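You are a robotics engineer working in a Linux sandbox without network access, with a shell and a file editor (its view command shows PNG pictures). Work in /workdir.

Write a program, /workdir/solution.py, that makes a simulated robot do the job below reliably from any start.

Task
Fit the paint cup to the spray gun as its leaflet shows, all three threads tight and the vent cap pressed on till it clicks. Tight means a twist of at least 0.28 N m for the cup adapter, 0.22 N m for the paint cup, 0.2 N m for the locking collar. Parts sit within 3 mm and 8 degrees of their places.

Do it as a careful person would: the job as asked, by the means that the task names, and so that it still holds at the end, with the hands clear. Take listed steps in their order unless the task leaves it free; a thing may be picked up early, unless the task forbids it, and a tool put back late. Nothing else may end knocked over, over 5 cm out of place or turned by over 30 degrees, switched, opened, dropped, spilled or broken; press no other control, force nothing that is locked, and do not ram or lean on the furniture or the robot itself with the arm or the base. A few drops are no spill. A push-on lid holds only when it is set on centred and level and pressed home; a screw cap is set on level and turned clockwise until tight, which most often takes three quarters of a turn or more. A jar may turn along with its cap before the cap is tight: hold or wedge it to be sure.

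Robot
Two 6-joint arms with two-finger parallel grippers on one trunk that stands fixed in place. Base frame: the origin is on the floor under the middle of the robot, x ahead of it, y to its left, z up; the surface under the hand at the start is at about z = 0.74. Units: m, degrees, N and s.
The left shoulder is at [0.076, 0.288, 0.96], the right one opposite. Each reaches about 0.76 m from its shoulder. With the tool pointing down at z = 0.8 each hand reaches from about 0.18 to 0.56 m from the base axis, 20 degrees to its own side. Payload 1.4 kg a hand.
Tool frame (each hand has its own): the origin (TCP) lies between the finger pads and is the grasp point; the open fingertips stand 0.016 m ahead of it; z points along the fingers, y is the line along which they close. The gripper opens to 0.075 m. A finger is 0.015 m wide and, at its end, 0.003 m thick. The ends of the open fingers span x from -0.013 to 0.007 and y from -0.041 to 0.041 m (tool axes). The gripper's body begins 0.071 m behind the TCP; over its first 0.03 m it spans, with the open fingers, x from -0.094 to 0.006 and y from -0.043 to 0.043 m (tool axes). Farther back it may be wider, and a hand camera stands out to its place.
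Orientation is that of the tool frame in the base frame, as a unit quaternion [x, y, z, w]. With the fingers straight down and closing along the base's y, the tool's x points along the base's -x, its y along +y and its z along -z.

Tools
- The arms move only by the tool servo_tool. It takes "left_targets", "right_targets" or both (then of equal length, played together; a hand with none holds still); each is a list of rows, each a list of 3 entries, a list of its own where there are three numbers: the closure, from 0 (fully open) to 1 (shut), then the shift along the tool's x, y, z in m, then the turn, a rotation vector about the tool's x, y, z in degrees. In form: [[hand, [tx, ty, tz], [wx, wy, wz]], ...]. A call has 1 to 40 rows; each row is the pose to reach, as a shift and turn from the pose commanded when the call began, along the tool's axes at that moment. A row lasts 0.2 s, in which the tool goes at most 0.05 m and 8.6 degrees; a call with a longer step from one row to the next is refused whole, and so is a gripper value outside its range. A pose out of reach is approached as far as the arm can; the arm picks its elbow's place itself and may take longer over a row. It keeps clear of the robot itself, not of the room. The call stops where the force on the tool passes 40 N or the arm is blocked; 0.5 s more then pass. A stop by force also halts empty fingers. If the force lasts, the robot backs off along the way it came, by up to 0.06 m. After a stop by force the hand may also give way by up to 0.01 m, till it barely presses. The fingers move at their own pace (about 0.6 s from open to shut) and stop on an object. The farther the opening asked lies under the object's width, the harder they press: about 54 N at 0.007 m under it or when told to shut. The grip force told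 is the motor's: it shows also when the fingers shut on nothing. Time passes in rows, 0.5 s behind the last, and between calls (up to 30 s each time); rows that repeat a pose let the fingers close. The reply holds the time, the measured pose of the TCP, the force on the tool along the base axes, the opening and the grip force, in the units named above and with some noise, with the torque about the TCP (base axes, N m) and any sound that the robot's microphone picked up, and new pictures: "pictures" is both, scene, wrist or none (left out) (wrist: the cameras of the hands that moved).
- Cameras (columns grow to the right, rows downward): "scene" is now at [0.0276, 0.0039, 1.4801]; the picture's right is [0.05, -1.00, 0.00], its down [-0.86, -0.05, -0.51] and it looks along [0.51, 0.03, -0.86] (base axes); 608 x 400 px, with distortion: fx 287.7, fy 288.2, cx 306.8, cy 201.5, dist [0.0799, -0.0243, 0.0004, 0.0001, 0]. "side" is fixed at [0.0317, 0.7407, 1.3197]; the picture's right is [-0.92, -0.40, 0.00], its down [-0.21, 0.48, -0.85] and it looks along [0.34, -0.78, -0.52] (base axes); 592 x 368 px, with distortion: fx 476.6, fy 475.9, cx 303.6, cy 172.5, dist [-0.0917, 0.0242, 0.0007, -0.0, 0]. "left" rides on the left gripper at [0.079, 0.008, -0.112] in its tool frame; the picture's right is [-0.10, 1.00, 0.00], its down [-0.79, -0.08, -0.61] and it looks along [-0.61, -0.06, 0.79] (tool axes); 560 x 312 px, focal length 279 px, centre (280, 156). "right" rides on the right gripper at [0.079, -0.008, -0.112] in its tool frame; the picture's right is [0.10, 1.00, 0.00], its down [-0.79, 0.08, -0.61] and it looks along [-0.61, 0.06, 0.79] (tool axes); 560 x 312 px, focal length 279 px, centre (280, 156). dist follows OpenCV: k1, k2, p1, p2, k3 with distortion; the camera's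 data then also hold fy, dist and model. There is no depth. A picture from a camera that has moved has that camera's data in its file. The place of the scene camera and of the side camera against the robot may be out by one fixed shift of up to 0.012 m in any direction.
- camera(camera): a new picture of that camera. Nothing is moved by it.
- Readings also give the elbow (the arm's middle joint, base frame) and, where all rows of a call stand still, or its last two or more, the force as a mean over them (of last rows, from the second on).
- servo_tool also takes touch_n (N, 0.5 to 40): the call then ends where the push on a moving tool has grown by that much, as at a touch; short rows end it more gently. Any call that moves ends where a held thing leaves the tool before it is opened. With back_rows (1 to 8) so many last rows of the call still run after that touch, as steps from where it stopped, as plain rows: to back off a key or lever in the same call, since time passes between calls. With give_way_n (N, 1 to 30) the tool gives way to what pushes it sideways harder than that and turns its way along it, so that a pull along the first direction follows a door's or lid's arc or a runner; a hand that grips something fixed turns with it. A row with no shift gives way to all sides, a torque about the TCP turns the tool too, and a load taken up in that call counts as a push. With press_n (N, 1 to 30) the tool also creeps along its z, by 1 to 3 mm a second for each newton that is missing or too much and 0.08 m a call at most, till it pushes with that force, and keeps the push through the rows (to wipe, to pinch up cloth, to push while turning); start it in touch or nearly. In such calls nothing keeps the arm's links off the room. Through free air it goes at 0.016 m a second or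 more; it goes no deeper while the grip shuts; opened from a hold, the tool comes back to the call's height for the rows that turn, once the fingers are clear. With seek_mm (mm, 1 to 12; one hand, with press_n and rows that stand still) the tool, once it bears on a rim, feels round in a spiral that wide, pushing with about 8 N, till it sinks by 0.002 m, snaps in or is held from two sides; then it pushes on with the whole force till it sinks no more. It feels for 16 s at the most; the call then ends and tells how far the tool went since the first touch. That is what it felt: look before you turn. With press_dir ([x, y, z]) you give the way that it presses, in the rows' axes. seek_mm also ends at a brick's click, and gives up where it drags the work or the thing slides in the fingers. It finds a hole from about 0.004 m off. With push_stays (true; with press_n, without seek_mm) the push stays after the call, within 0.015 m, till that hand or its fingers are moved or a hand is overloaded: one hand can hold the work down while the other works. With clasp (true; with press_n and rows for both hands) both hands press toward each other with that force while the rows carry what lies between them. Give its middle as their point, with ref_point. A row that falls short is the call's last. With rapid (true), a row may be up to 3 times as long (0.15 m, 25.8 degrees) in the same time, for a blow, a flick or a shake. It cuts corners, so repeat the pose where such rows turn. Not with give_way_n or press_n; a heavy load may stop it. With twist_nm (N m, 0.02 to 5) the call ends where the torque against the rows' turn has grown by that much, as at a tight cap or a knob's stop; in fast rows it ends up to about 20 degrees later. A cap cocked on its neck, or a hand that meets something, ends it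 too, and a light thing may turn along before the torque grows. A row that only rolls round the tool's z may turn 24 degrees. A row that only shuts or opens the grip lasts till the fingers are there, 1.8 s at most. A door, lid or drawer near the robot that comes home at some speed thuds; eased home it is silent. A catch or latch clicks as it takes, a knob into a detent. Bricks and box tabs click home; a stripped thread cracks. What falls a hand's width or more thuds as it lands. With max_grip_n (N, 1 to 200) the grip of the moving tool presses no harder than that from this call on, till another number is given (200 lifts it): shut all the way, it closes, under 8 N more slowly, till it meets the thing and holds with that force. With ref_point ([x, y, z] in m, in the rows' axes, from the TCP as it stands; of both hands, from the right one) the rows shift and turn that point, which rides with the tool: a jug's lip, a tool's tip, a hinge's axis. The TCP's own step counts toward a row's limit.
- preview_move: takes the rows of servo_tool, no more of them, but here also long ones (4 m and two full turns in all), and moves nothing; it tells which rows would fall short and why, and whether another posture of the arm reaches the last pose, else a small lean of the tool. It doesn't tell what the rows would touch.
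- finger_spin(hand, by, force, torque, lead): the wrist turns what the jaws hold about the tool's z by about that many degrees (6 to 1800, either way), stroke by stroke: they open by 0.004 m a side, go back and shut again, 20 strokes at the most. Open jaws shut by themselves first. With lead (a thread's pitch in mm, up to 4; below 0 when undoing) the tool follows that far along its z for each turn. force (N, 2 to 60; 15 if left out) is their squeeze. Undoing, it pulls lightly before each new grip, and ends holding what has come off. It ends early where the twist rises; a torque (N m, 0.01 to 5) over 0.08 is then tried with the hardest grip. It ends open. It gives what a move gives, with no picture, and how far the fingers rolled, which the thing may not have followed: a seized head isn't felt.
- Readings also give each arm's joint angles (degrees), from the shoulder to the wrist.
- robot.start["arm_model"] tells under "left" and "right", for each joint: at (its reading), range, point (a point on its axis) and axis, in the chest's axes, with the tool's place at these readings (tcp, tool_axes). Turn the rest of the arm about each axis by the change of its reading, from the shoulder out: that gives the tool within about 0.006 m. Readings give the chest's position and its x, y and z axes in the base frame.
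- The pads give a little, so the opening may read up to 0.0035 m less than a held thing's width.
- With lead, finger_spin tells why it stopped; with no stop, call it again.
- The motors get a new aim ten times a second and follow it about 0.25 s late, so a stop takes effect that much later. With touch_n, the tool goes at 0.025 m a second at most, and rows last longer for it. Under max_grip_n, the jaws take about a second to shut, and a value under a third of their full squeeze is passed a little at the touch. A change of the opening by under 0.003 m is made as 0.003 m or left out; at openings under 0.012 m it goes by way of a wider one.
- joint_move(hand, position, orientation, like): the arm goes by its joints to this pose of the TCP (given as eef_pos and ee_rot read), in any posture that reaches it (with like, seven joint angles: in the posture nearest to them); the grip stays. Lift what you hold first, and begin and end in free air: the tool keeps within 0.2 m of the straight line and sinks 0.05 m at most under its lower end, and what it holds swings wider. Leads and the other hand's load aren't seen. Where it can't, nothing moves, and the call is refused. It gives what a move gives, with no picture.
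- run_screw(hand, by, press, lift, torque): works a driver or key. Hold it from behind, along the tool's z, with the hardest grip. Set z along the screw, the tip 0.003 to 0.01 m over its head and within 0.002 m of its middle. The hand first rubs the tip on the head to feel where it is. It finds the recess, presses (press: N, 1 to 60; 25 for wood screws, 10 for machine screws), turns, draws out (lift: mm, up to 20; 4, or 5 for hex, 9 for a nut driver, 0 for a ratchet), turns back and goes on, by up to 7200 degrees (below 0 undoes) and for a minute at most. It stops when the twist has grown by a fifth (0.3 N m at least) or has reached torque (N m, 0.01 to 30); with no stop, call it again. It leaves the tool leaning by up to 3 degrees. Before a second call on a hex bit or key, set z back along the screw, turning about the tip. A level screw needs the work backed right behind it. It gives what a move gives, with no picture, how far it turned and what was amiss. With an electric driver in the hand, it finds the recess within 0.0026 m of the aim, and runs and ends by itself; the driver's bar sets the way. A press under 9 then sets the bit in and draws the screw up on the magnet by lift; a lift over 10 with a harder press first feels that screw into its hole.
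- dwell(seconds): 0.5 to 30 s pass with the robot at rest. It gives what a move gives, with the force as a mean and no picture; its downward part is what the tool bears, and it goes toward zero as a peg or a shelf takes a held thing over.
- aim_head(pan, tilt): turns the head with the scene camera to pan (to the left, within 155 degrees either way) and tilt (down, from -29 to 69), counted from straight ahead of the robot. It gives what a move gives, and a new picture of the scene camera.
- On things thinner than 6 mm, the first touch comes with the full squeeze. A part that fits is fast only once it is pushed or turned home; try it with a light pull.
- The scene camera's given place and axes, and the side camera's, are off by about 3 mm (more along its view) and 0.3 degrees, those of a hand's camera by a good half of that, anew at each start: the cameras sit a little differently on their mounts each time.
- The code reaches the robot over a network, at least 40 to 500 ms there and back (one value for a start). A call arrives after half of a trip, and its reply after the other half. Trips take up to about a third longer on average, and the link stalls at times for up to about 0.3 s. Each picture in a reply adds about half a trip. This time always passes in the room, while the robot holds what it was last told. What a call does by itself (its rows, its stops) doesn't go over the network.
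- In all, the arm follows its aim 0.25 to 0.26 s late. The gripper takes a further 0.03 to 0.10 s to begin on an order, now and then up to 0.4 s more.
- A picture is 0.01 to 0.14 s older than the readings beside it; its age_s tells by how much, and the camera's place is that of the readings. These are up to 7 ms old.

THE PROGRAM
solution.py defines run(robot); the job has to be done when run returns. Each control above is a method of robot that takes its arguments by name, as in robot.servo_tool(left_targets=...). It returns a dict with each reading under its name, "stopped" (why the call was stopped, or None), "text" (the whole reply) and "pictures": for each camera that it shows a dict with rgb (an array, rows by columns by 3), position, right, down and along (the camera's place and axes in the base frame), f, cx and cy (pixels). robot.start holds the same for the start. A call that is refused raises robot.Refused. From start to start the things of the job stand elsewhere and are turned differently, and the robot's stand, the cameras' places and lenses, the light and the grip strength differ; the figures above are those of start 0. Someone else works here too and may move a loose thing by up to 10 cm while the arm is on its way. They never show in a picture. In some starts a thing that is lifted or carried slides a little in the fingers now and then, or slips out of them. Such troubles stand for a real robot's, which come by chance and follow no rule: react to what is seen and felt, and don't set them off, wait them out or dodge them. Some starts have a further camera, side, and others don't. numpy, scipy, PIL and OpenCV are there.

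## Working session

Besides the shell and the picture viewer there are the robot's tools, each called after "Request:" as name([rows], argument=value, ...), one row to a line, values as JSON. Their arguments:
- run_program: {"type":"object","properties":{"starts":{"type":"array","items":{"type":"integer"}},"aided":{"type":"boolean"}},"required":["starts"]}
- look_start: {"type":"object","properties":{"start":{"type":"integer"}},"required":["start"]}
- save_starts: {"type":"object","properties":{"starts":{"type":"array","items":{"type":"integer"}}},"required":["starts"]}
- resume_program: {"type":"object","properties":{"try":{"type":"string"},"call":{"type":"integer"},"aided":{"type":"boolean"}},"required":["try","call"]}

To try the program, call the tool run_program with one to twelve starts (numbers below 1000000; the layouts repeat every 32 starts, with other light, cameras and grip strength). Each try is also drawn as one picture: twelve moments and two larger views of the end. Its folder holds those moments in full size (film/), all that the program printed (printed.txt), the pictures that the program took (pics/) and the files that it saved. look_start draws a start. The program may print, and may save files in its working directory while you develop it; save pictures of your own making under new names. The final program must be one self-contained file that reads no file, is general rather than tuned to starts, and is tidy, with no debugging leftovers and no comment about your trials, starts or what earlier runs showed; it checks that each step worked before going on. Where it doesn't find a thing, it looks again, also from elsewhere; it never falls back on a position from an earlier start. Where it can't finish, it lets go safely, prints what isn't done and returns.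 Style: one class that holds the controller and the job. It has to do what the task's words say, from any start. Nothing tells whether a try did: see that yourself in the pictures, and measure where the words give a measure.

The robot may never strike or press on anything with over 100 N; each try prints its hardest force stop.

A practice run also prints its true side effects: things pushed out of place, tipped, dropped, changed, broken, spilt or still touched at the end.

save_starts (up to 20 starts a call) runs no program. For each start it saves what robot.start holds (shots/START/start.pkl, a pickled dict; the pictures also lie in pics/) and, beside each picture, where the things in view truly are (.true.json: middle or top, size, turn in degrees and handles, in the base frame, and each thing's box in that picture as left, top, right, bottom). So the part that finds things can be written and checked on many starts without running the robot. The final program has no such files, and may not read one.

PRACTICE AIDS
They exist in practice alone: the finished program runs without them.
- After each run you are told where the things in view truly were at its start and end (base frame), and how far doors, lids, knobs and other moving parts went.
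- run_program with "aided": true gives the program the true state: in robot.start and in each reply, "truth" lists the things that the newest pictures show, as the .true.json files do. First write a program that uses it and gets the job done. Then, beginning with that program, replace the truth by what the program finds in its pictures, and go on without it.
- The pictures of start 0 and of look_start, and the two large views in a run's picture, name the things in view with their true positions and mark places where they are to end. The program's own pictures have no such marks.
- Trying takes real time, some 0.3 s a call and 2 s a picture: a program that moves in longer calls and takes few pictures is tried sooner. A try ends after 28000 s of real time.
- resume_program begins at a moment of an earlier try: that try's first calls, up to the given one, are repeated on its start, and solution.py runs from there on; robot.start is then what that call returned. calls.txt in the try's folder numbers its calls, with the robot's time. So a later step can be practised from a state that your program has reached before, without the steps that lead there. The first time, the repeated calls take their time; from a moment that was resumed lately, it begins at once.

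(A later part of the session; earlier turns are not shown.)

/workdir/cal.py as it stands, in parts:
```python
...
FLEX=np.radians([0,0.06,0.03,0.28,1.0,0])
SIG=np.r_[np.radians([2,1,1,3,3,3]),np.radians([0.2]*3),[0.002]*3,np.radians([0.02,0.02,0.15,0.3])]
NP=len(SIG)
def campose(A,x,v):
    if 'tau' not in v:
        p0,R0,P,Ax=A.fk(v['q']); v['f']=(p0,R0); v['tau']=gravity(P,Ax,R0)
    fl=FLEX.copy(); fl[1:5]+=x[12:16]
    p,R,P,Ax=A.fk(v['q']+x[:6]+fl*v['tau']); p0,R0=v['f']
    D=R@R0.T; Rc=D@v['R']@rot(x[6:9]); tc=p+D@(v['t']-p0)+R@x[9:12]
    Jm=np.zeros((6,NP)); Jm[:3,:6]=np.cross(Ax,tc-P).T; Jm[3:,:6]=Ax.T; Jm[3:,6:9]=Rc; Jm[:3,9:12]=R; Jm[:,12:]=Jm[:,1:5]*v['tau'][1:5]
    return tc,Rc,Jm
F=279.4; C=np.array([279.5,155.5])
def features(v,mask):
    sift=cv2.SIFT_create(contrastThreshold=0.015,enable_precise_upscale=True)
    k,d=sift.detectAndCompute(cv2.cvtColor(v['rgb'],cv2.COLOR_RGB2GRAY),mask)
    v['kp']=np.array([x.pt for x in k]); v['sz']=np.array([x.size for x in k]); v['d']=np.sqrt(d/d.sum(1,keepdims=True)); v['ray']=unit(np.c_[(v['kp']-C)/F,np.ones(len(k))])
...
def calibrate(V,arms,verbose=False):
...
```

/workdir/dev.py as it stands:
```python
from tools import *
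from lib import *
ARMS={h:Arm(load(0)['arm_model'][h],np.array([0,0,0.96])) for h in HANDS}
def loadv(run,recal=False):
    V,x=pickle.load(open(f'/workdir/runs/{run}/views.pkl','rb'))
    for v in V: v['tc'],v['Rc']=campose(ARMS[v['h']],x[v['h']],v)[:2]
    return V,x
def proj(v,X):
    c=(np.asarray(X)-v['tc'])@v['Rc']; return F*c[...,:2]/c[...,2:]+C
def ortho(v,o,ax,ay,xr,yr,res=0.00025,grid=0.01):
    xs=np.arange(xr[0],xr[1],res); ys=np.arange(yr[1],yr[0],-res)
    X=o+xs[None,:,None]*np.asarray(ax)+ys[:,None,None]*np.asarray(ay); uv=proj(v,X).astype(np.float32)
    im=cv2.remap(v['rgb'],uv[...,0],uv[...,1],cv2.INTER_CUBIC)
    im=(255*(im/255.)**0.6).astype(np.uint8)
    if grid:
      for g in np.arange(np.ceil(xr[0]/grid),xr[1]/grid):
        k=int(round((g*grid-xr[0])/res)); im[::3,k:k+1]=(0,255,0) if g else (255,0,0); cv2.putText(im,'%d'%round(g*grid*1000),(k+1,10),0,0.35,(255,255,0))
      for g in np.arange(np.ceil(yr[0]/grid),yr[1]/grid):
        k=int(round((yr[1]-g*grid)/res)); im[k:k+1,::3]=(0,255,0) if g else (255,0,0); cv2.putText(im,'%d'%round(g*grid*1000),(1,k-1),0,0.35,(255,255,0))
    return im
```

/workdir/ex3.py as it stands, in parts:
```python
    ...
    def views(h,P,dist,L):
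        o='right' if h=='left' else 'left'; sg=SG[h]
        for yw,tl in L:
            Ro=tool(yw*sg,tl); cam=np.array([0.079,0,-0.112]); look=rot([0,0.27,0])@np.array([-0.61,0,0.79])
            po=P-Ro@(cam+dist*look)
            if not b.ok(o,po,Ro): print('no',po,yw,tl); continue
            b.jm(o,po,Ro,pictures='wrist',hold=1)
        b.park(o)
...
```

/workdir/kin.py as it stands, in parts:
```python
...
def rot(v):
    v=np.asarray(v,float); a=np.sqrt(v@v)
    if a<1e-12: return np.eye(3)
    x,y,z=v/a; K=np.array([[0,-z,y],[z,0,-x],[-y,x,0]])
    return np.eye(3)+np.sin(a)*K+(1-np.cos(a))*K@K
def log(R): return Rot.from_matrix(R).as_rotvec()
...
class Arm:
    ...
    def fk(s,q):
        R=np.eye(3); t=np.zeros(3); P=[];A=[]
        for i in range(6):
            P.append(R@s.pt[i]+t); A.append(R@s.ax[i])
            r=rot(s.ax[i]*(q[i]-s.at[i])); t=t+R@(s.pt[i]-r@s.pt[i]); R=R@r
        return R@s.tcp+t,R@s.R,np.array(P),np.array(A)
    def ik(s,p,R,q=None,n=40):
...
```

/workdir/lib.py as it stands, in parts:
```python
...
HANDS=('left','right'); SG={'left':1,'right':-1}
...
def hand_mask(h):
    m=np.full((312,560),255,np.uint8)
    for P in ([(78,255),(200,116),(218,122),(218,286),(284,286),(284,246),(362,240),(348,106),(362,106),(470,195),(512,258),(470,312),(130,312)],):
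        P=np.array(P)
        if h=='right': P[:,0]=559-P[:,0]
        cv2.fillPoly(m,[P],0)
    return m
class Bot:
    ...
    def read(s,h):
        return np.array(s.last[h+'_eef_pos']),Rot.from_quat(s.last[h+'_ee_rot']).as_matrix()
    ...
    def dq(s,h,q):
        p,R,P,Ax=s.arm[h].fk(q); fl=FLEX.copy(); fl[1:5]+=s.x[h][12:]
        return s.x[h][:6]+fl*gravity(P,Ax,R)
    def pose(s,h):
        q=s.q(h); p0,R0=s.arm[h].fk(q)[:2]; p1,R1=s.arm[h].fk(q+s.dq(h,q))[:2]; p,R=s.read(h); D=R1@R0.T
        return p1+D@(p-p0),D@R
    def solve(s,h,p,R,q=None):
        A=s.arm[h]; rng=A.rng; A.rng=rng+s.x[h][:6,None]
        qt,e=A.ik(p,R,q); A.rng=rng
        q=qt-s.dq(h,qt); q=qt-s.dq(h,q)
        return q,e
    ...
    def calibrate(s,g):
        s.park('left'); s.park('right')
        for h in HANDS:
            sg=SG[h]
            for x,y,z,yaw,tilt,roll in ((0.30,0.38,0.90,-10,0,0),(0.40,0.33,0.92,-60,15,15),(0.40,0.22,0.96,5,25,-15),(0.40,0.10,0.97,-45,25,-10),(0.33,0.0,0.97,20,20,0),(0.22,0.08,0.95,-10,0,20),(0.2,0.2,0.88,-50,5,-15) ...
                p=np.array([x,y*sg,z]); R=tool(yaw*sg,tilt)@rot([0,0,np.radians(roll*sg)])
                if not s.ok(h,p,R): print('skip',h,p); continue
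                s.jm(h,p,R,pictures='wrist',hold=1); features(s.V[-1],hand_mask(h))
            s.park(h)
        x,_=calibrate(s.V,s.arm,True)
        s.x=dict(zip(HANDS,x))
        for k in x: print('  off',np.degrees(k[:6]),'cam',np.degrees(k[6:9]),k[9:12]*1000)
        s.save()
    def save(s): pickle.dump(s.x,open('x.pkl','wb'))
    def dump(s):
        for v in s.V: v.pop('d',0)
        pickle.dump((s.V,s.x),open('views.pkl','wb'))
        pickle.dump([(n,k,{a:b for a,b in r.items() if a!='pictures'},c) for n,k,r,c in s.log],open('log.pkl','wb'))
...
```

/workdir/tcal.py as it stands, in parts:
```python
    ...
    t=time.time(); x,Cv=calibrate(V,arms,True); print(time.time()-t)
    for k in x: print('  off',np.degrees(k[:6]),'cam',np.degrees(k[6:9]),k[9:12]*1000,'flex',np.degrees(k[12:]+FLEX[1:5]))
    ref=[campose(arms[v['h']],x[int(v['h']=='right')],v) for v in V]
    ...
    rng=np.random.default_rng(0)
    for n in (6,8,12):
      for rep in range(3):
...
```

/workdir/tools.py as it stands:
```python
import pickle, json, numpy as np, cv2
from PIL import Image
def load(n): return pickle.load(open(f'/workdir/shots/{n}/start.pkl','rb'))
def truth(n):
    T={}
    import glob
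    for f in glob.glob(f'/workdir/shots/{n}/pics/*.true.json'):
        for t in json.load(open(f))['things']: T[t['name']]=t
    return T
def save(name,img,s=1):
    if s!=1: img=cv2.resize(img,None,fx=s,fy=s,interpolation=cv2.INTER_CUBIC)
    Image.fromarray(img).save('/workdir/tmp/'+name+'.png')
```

```bash
cd /workdir; python3 - <<'E'
s=open('cal.py').read()
s=s.replace("SIG=np.r_[np.radians([2,1,1,3,3,3]),np.radians([0.2]*3),[0.002]*3,np.radians([0.02,0.02,0.15,0.3])]","SIG=np.r_[np.radians([1,1,1,3,3,3]),np.radians([0.2]*3),[0.0015]*3,np.radians([0.02,0.02,0.1,0.2]),[0.003]*3]\nQHOME=np.radians([0,28,92,62,90,0])")
s=s.replace("""    D=R@R0.T; Rc=D@v['R']@rot(x[6:9]); tc=p+D@(v['t']-p0)+R@x[9:12]
""","""    D=R@R0.T; Rc=D@v['R']@rot(x[6:9]); tc=p+D@(v['t']-p0)+R@x[9:12]; sh,Js=shift(A,x)
""")
s=s.replace("Jm[:,12:]=Jm[:,1:5]*v['tau'][1:5]\n    return tc,Rc,Jm","Jm[:,12:16]=Jm[:,1:5]*v['tau'][1:5]; Jm[:3,:6]+=Js; Jm[:3,16:]=np.eye(3)\n    return tc+sh,Rc,Jm")
s=s.replace("def campose(","""def shift(A,x):
    if getattr(A,'key',None)!=x.tobytes():
        p,R,P,Ax=A.fk(QHOME+x[:6]); A.key=x.tobytes(); A.sh=(A.fk(QHOME)[0]-p+x[16:],-np.cross(Ax,p-P).T)
    return A.sh
def campose(""")
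open('cal.py','w').write(s)
s=open('lib.py').read()
s=s.replace("fl[1:5]+=s.x[h][12:]","fl[1:5]+=s.x[h][12:16]").replace("return p1+D@(p-p0),D@R","return p1+D@(p-p0)+shift(s.arm[h],s.x[h])[0],D@R").replace("qt,e=A.ik(p,R,q)","qt,e=A.ik(p-shift(A,s.x[h])[0],R,q)")
s=s.replace("k[9:12]*1000)","k[9:12]*1000,'shift',k[16:]*1000)")
open('lib.py','w').write(s)
s=open('tcal.py').read()
s=s.replace("np.degrees(k[12:]+FLEX[1:5]))","np.degrees(k[12:16]+FLEX[1:5]),'shift',k[16:]*1000)").replace("for n in (6,8,12):","for n in (8,):")
open('tcal.py','w').write(s)
E
python3 tcal.py 006_start4 006_start31 006_start33; python3 t1.py
```

```text
matches 99343 inl 45705 cross 16845
5.207637548446655
  off [ 0.1  -1.03  0.63 -7.77 -0.64  4.08] cam [-0.06  0.08  0.05] [-0.75 -0.22  1.23] flex [ 0.07 -0.04  0.18  0.7 ] shift [-0.18  0.06 -0.48]
  off [-0.11 -0.05  0.3  -0.61 -0.67 -0.99] cam [ 0.1  -0.07 -0.1 ] [-1.52  0.12 -0.03] flex [ 0.03 -0.01  0.33  0.94] shift [ 0.18 -0.06  0.48]
8 mean [-2.35 -0.29 -1.35] [0.11 0.11 0.1 ] std [0.56 0.85 0.85] [0.09 0.06 0.07]
8 mean [-2.11  0.13 -1.58] [0.01 0.08 0.22] std [0.67 0.74 0.25] [0.1  0.04 0.11]
8 mean [-0.42 -0.34 -1.38] [ 0.02 -0.14 -0.11] std [0.94 0.55 0.65] [0.12 0.06 0.11]
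matches 145671 inl 66606 cross 24129
10.65209174156189
  off [-0.18 -0.06  0.71  0.61  0.01 -4.96] cam [ 0.04  0.02 -0.06] [-0.3   0.66 -3.7 ] flex [0.06 0.01 0.24 0.75] shift [-0.37 -0.82 -0.46]
  off [-0.61  0.11  0.93  1.12 -2.34 -3.41] cam [-0.08 -0.16 -0.11] [ 2.23 -0.66 -1.28] flex [ 0.04 -0.01  0.41  1.22] shift [0.37 0.82 0.46]
8 mean [-0.88  0.02 -2.08] [0.07 0.17 0.01] std [0.67 0.59 0.22] [0.06 0.15 0.07]
8 mean [-0.24 -0.15 -2.34] [0.04 0.02 0.05] std [0.66 0.98 0.33] [0.07 0.08 0.09]
8 mean [-0.02 -0.15  0.59] [-0.01 -0.05 -0.28] std [0.9  0.95 0.86] [0.15 0.21 0.13]
matches 83481 inl 37238 cross 13965
4.5181379318237305
  off [-0.41  0.47  0.08 -1.96 -1.98  2.16] cam [-0.02 -0.04  0.02] [-2.18 -2.25 -0.24] flex [0.06 0.05 0.31 0.93] shift [ 0.06 -0.53  1.18]
  off [-0.35  0.57 -0.17 -0.98 -1.66  0.25] cam [ 0.01 -0.15 -0.07] [ 0.12 -0.   -0.03] flex [0.04 0.04 0.26 0.98] shift [-0.06  0.53 -1.18]
8 mean [ 0.3  -0.34 -0.36] [-0.09 -0.15  0.04] std [0.4  0.7  0.37] [0.06 0.05 0.02]
8 mean [ 0.   -0.04 -0.25] [0.06 0.01 0.06] std [0.42 0.91 0.75] [0.09 0.1  0.04]
8 mean [ 0.46 -0.01 -0.19] [ 0.03 -0.09 -0.  ] std [0.3  0.89 0.61] [0.06 0.07 0.02]
006_start4 sealing ring left 23 [463. 169. 753.] [-3.  -0.2  0.4]
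006_start4 sealing ring right 16 [463. 169. 753.] [-2.9  1.3  0.2]
006_start4 cup lid left 11 [330. -93. 763.] [-3.7  1.8 -1.5]
006_start4 cup lid right 24 [330. -93. 763.] [-2.6 -0.9 -5.7]
006_start4 vent cap left 15 [ 460. -274.  756.] [-2.5 -0.1  1.5]
006_start4 vent cap right 19 [ 460. -274.  756.] [-0.9 -0.9 -1. ]
006_start4 paint strainer left 19 [ 499. -193.  757.] [-3.3 -0.5  3.3]
006_start4 paint strainer right 24 [ 499. -193.  757.] [-1.3 -0.5  1.3]
006_start31 sealing ring left 17 [404. -59. 753.] [-3.1  0.1 -0.2]
006_start31 sealing ring right 33 [404. -59. 753.] [-3.2  0.9 -0.1]
006_start31 cup lid left 10 [ 342. -264.  763.] [-2.7  6.4  0.1]
006_start31 cup lid right 12 [ 342. -264.  763.] [-2.3 -1.2 -8.2]
006_start31 vent cap left 15 [478. -22. 756.] [-3.5  0.2 -1.3]
006_start31 vent cap right 28 [478. -22. 756.] [-2.8  0.1 -2.2]
006_start31 paint strainer left 14 [278. -24. 757.] [-3.7 -0.2  4.1]
006_start31 paint strainer right 16 [278. -24. 757.] [-3.4 -0.5  3.5]
006_start33 sealing ring left 1 [263. 432. 753.] [0. 0. 0.]
006_start33 sealing ring right 6 [263. 432. 753.] [-6.8  7.1 -0.3]
006_start33 cup lid left 23 [456.  -5. 763.] [ -5.4   0.2 -10.5]
006_start33 cup lid right 28 [456.  -5. 763.] [-5.2 -0.1 -9.5]
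006_start33 vent cap left 18 [ 225. -101.  756.] [-5.4  0.6  0. ]
006_start33 vent cap right 12 [ 225. -101.  756.] [-4.9  0.1  2.4]
006_start33 paint strainer left 9 [199.  45. 757.] [-5.3  0.6  6.6]
006_start33 paint strainer right 13 [199.  45. 757.] [-7.2  2.5  3.3]
```

```bash
cd /workdir; sed -i 's/np.radians(\[1,1,1,3,3,3\])/np.radians([0.5,0.7,0.7,3,3,3])/' cal.py; cat >> dev.py <<'E'
import os
def recal(run):
    f=f'/workdir/tmp/rc_{run}.pkl'
    V,x=pickle.load(open(f'/workdir/runs/{run}/views.pkl','rb'))
    if os.path.exists(f): x=pickle.load(open(f,'rb'))
    else:
        W=[v for v in V if v['w'][v['h']]>0.07]
        for v in W: features(v,hand_mask(v['h']))
        W=[v for v in W if len(v['kp'])>20]
        x=dict(zip(HANDS,calibrate(W,ARMS,True)[0])); pickle.dump(x,open(f,'wb'))
    for v in V: v['tc'],v['Rc']=campose(ARMS[v['h']],x[v['h']],v)[:2]
    return V,x
E
python3 -c "
from dev import *
ims=[]
for run,name in (('008_start15','cup adapter'),('008_start27','plug filter'),('008_start12','paint cup'),('008_start15','cup liner'),('008_start27','locking collar'),('008_start27','vent cap')):
    V,x=recal(run)
    W=[v for v in V if v['tag']==name]; h=W[0]['h']
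    W=[v for v in W if v['h']!=h or v['w'][h]<0.07][1:]
    row=[]
    for v in W:
        u=proj(v,v['T'][name]['centre']); s=70 if name in('paint cup','cup liner','locking collar') else 40
        im=cv2.getRectSubPix(v['rgb'],(2*s,2*s),tuple(u.tolist()))[::-1,::-1]; im=cv2.resize(im,(320,320),interpolation=cv2.INTER_CUBIC); row.append((255*(im/255.)**0.7).astype(np.uint8))
    row+= [row[0]*0]*(6-len(row))
    ims.append(np.hstack(row))
save('m',np.vstack(ims))
"
```

```text
matches 12486 inl 3090 cross 1015
matches 20481 inl 5514 cross 1333
matches 13867 inl 2933 cross 604
```

View /workdir/tmp/m.png

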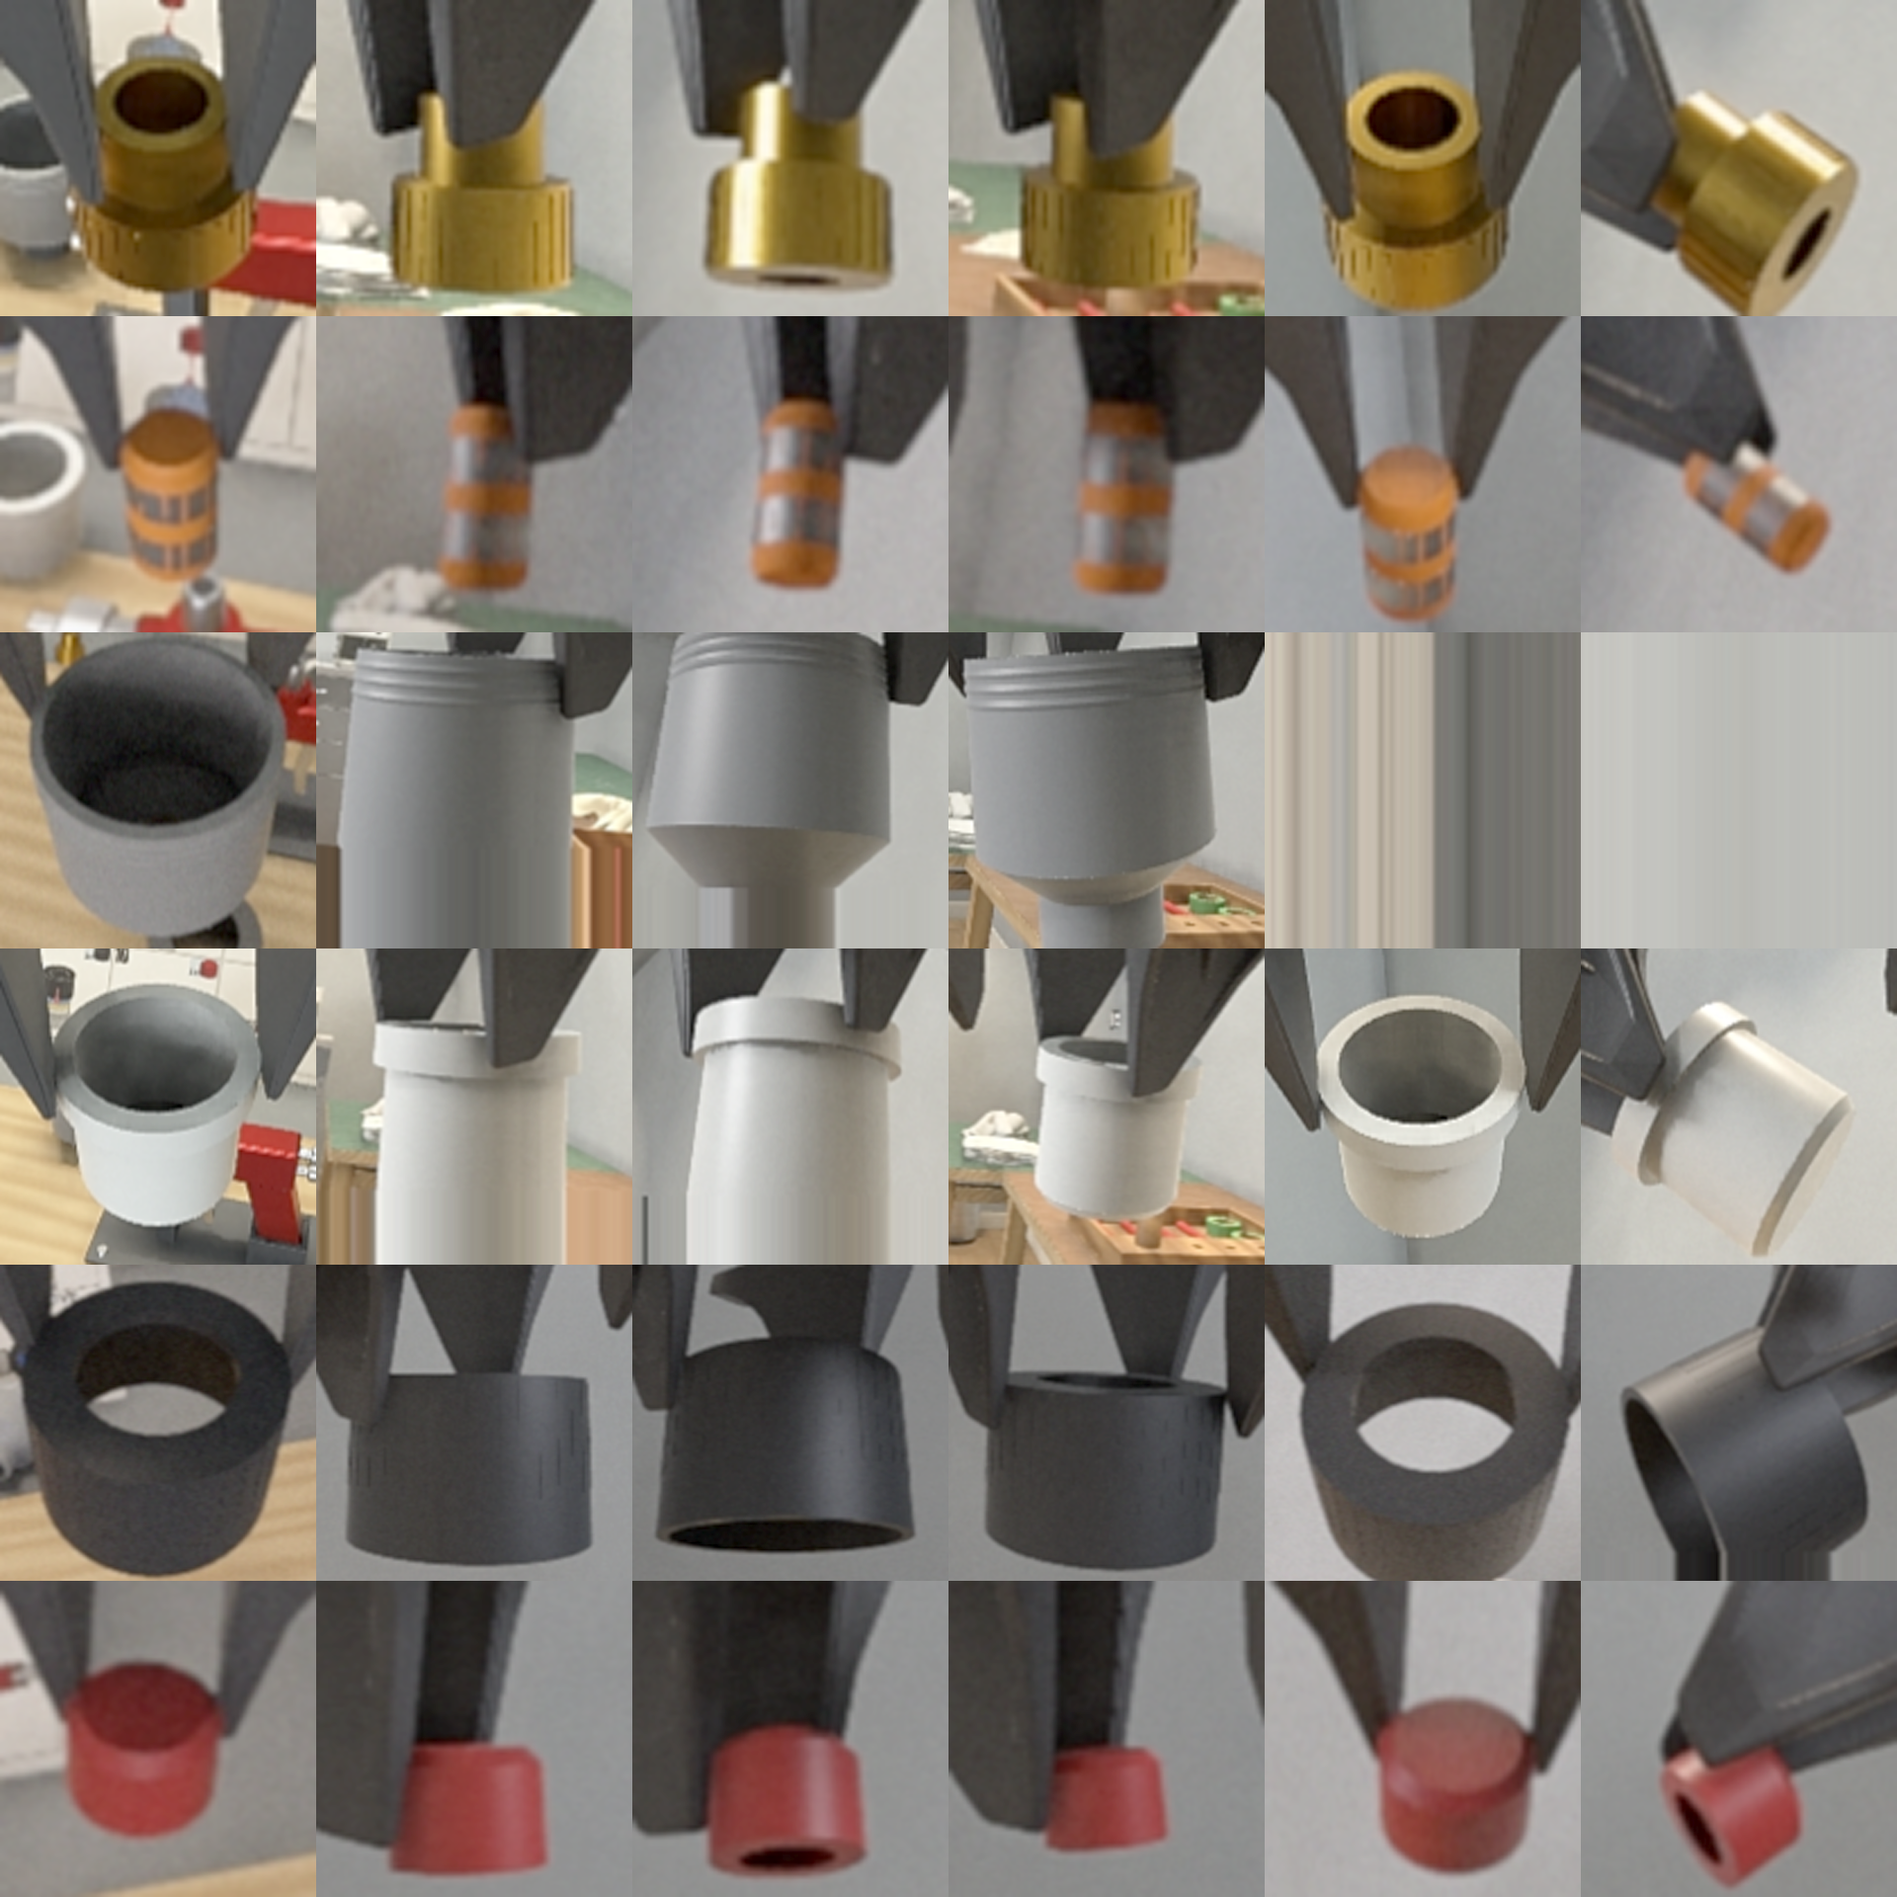

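```bash
cd /workdir; python3 -c "
from dev import *
V,x=recal('008_start15')
b=Bot.__new__(Bot); b.arm=ARMS; b.x=x
L=pickle.load(open('runs/008_start15/log.pkl','rb'))
W=[v for v in V if v['tag']=='hand']
ims=[]
for v in W:
    b.last=L[v['i']-1][2]; p,R=b.pose('left'); e=(v['tc']-p)@R; print(e*1000,v['w'])
    if abs(e[1])>abs(e[0]): ims.append(ortho(v,p+R[:,1]*np.sign(e[1])*v['w']['left']/2,R[:,0],-R[:,2],(-0.12,0.12),(-0.03,0.2),0.0005,0.02))
    else: ims.append(ortho(v,p+R[:,0]*(0.006 if e[0]>0 else -0.045),R[:,1],-R[:,2],(-0.11,0.11),(-0.03,0.2),0.0005,0.02))
top=np.hstack(ims)
v=V[1]; b.last=L[v['i']-1][2]; p,R=b.pose('left')
A=ortho(v,p+R[:,0]*0.006,R[:,1],-R[:,2],(-0.09,0.09),(-0.025,0.09),0.0002,0.01)
B=ortho(v,p-R[:,1]*0.0375,R[:,0],-R[:,2],(-0.1,0.02),(-0.025,0.09),0.0002,0.01)
bot=np.hstack([A,B]); bot=np.pad(bot,((0,0),(0,top.shape[1]-bot.shape[1]),(0,0)))
save('m',np.vstack([top,bot]))
"
```

```text
[  45.7 -268.3  -49. ] {'left': 0.0746, 'right': 0.0749}
[  48.2 -265.8  -51.9] {'left': 0.0, 'right': 0.0749}
[-256.8  -98.2  -28. ] {'left': 0.0749, 'right': 0.0749}
[266.4   2.8 -71.1] {'left': 0.0749, 'right': 0.0749}
```

View /workdir/tmp/m.png

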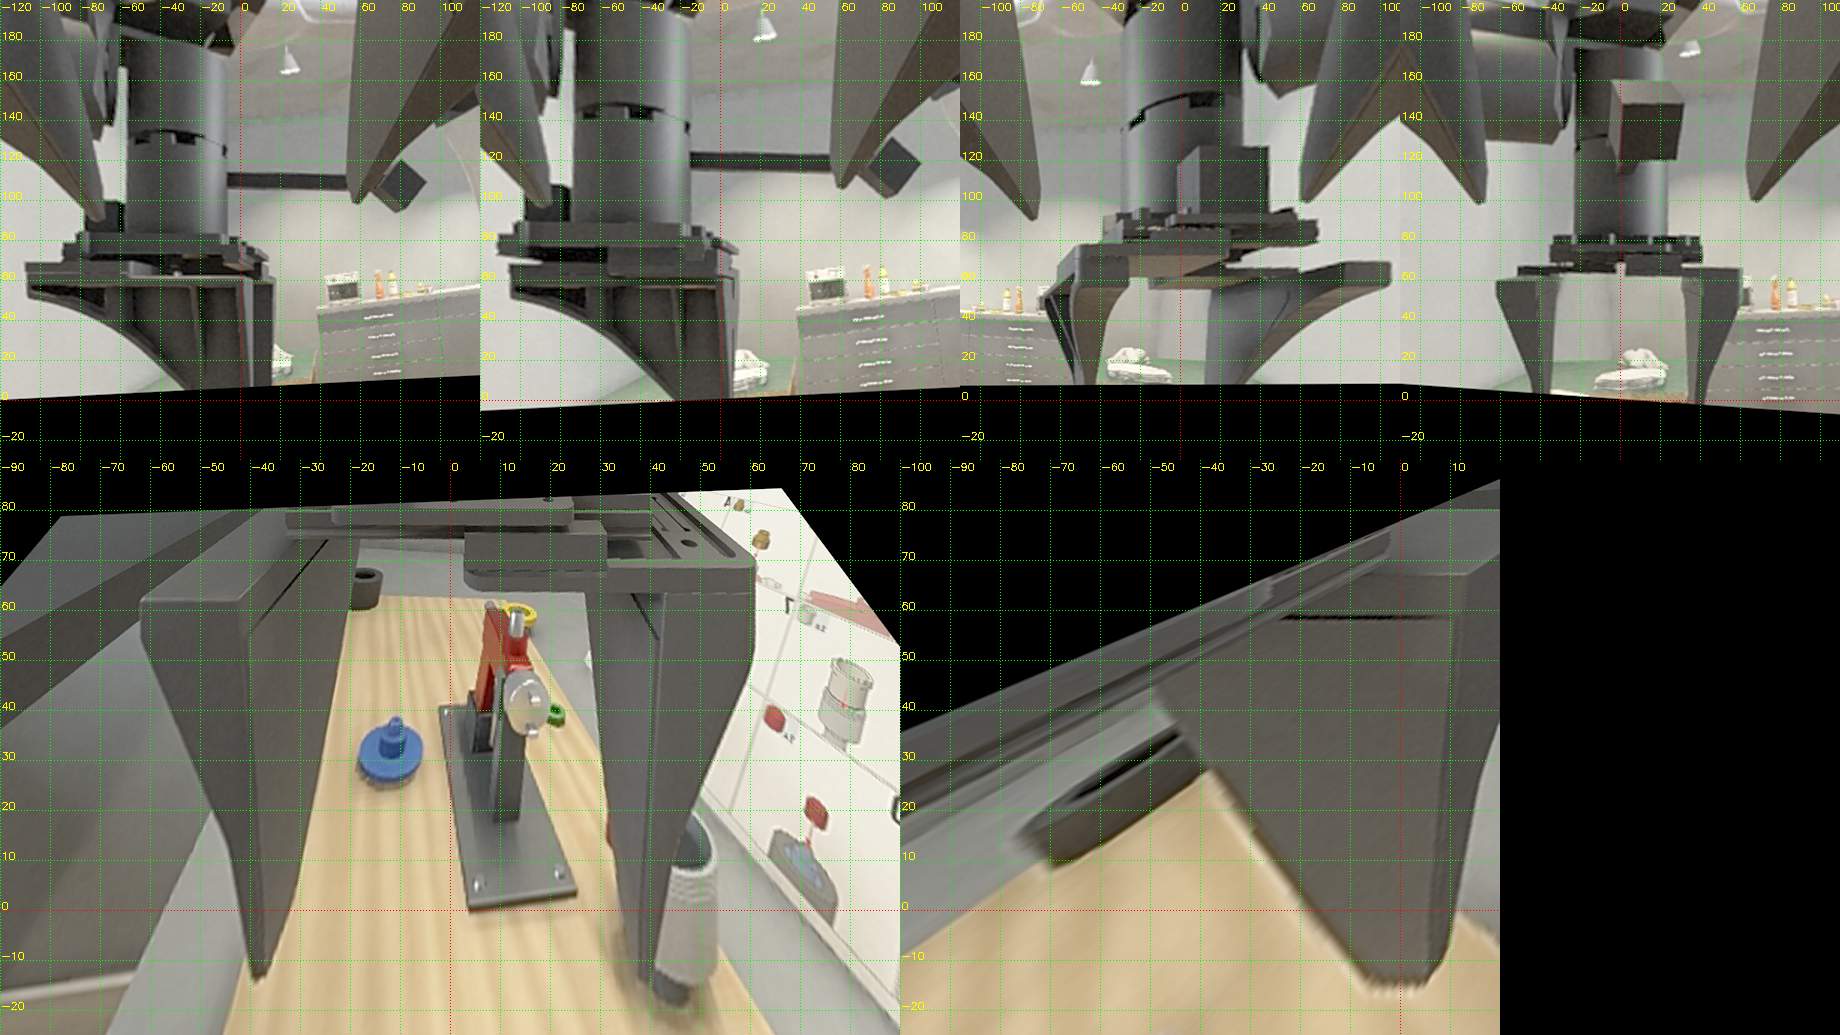

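```bash
cd /workdir; ls; wc -l *.py
```

```text
__pycache__
ba.py
build.sh
cal.py
dev.py
ex1.py
ex2.py
ex3.py
fitk.py
kin.py
lib.py
pics
runs
shots
solution.py
start0
t1.py
t2.py
tcal.py
tmp
tools.py
   76 ba.py
   61 cal.py
   32 dev.py
   16 ex1.py
   23 ex2.py
   47 ex3.py
   42 fitk.py
   34 kin.py
  108 lib.py
  241 solution.py
   23 t1.py
   26 t2.py
   22 tcal.py
   12 tools.py
  763 total
```

```bash
cd /workdir; cat kin.py cal.py
```

```text
import numpy as np
from scipy.spatial.transform import Rotation as Rot
def rot(v):
    v=np.asarray(v,float); a=np.sqrt(v@v)
    if a<1e-12: return np.eye(3)
    x,y,z=v/a; K=np.array([[0,-z,y],[z,0,-x],[-y,x,0]])
    return np.eye(3)+np.sin(a)*K+(1-np.cos(a))*K@K
def log(R): return Rot.from_matrix(R).as_rotvec()
J=[0,1,3,4,5,6]
class Arm:
    def __init__(s,m,chest):
        s.at=np.radians(m['at'])[J]; s.rng=np.radians(m['range'])[J]
        s.pt=np.array(m['point'])[J]+chest; s.ax=np.array(m['axis'])[J]; s.ax/=np.linalg.norm(s.ax,axis=1)[:,None]
        s.tcp=np.array(m['tcp'])+chest; s.R=Rot.from_matrix(np.array(m['tool_axes']).T).as_matrix()
    def fk(s,q):
        R=np.eye(3); t=np.zeros(3); P=[];A=[]
        for i in range(6):
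            P.append(R@s.pt[i]+t); A.append(R@s.ax[i])
            r=rot(s.ax[i]*(q[i]-s.at[i])); t=t+R@(s.pt[i]-r@s.pt[i]); R=R@r
        return R@s.tcp+t,R@s.R,np.array(P),np.array(A)
    def ik(s,p,R,q=None,n=40):
        if q is None: q=np.radians([0,30,90,50,90,0])
        q=np.array(q,float)
        for i in range(n):
            p0,R0,P,A=s.fk(q)
            e=np.r_[p-p0,0.2*log(R@R0.T)]
            if e@e<1e-9: break
            Jm=np.r_[np.cross(A,p0-P).T,0.2*A.T]
            d=Jm.T@np.linalg.solve(Jm@Jm.T+1e-4*np.eye(6),e)
            d*=min(1,0.4/np.abs(d).max())
            q=np.clip(q+d,s.rng[:,0],s.rng[:,1])
        return q,np.sqrt(e@e)
def tool(yaw,tilt):
    return rot([0,0,np.radians(yaw)])@rot([0,-np.radians(tilt),0])@np.diag([-1.,1,-1])
import cv2
from kin import *
def unit(v): return v/np.linalg.norm(v,axis=-1,keepdims=True)
def gravity(P,Ax,R):
    com=np.array([(P[1]+P[2])/2,(P[2]+P[3])/2,(P[3]+P[4])/2,P[5],P[5]+0.04*R[:,2]]); m=np.array([1.5,1.0,0.4,0.4,0.8])*9.81
    tau=np.zeros(6)
    for j in range(1,6):
        tau[j]=np.cross(m[j-1:]@(com[j-1:]-P[j]),[0,0,-1])@Ax[j]
    return tau
FLEX=np.radians([0,0.06,0.03,0.28,1.0,0])
SIG=np.r_[np.radians([0.5,0.7,0.7,3,3,3]),np.radians([0.2]*3),[0.0015]*3,np.radians([0.02,0.02,0.1,0.2]),[0.003]*3]
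QHOME=np.radians([0,28,92,62,90,0])
NP=len(SIG)
def shift(A,x):
    if getattr(A,'key',None)!=x.tobytes():
        p,R,P,Ax=A.fk(QHOME+x[:6]); A.key=x.tobytes(); A.sh=(A.fk(QHOME)[0]-p+x[16:],-np.cross(Ax,p-P).T)
    return A.sh
def campose(A,x,v):
    if 'tau' not in v:
        p0,R0,P,Ax=A.fk(v['q']); v['f']=(p0,R0); v['tau']=gravity(P,Ax,R0)
    fl=FLEX.copy(); fl[1:5]+=x[12:16]
    p,R,P,Ax=A.fk(v['q']+x[:6]+fl*v['tau']); p0,R0=v['f']
    D=R@R0.T; Rc=D@v['R']@rot(x[6:9]); tc=p+D@(v['t']-p0)+R@x[9:12]; sh,Js=shift(A,x)
    Jm=np.zeros((6,NP)); Jm[:3,:6]=np.cross(Ax,tc-P).T; Jm[3:,:6]=Ax.T; Jm[3:,6:9]=Rc; Jm[:3,9:12]=R; Jm[:,12:16]=Jm[:,1:5]*v['tau'][1:5]; Jm[:3,:6]+=Js; Jm[:3,16:]=np.eye(3)
    return tc+sh,Rc,Jm
F=279.4; C=np.array([279.5,155.5])
def features(v,mask):
    sift=cv2.SIFT_create(contrastThreshold=0.015,enable_precise_upscale=True)
    k,d=sift.detectAndCompute(cv2.cvtColor(v['rgb'],cv2.COLOR_RGB2GRAY),mask)
    v['kp']=np.array([x.pt for x in k]); v['sz']=np.array([x.size for x in k]); v['d']=np.sqrt(d/d.sum(1,keepdims=True)); v['ray']=unit(np.c_[(v['kp']-C)/F,np.ones(len(k))])
def match(A,B,ratio,gate=None):
    S=A['d']@B['d'].T
    j=S.argmax(1); i=np.arange(len(j)); s2=np.partition(S,-2,axis=1)[:,-2]
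    ok=(S.argmax(0)[j]==i)&(1-S[i,j]<ratio**2*(1-s2))
    return i[ok],j[ok]
def calibrate(V,arms,verbose=False):
    M=[]
    for a in range(len(V)):
        for b in range(a):
            i,j=match(V[a],V[b],0.8)
            M.append(np.c_[np.full(len(i),a),np.full(len(i),b),V[a]['ray'][i],V[b]['ray'][j],np.hypot(V[a]['sz'][i],V[b]['sz'][j])])
    M=np.vstack(M); a=M[:,0].astype(int); b=M[:,1].astype(int); ra=M[:,2:5]; rb=M[:,5:8]; sg=np.sqrt(1+(M[:,8]/8)**2)
    x=np.zeros((2,NP)); side=np.array([int(v['h']=='right') for v in V]); pw=np.tile(SIG,2)**-2.
    for it in range(30):
        ps=[campose(arms[v['h']],x[s],v) for v,s in zip(V,side)]
        t=np.array([p[0] for p in ps]); R=np.array([p[1] for p in ps]); Jv=np.zeros((len(V),6,2,NP))
        for k,p in enumerate(ps): Jv[k,:,side[k]]=p[2]
        Jv=Jv.reshape(len(V),6,-1)
        da=np.einsum('nij,nj->ni',R[a],ra); db=np.einsum('nij,nj->ni',R[b],rb); T=t[b]-t[a]
        n=np.cross(da,db); ga=np.cross(db,T); gb=np.cross(T,da); N=np.sqrt((ga**2).sum(1)+(gb**2).sum(1))
        e=(T*n).sum(1)/N; k=F/N/sg
        # derivative of the normalised error
        dT=n-(e/N)[:,None]*(np.cross(ga,db)+np.cross(da,gb))
        dA=np.cross(da,ga-(e/N)[:,None]*np.cross(gb,T)); dB=np.cross(db,gb-(e/N)[:,None]*np.cross(T,ga))
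        e=e*F/sg
        s=max(0.3,15*0.75**it); w=1/(1+(e/s)**2)**(1 if it<8 else 2)/s**2
        Jm=(np.einsum('ni,nij->nj',np.c_[-dT,dA],Jv[a])+np.einsum('ni,nij->nj',np.c_[dT,dB],Jv[b]))*k[:,None]
        H=0.3*(Jm.T*w)@Jm+np.diag(pw); g=0.3*Jm.T@(w*e)+pw*x.ravel()
        x=x-np.linalg.solve(H,g).reshape(2,-1)
    if verbose: print('matches',len(e),'inl',(np.abs(e)<0.6).sum(),'cross',((np.abs(e)<0.6)&(side[a]!=side[b])).sum())
    return x,np.linalg.inv(H)
```

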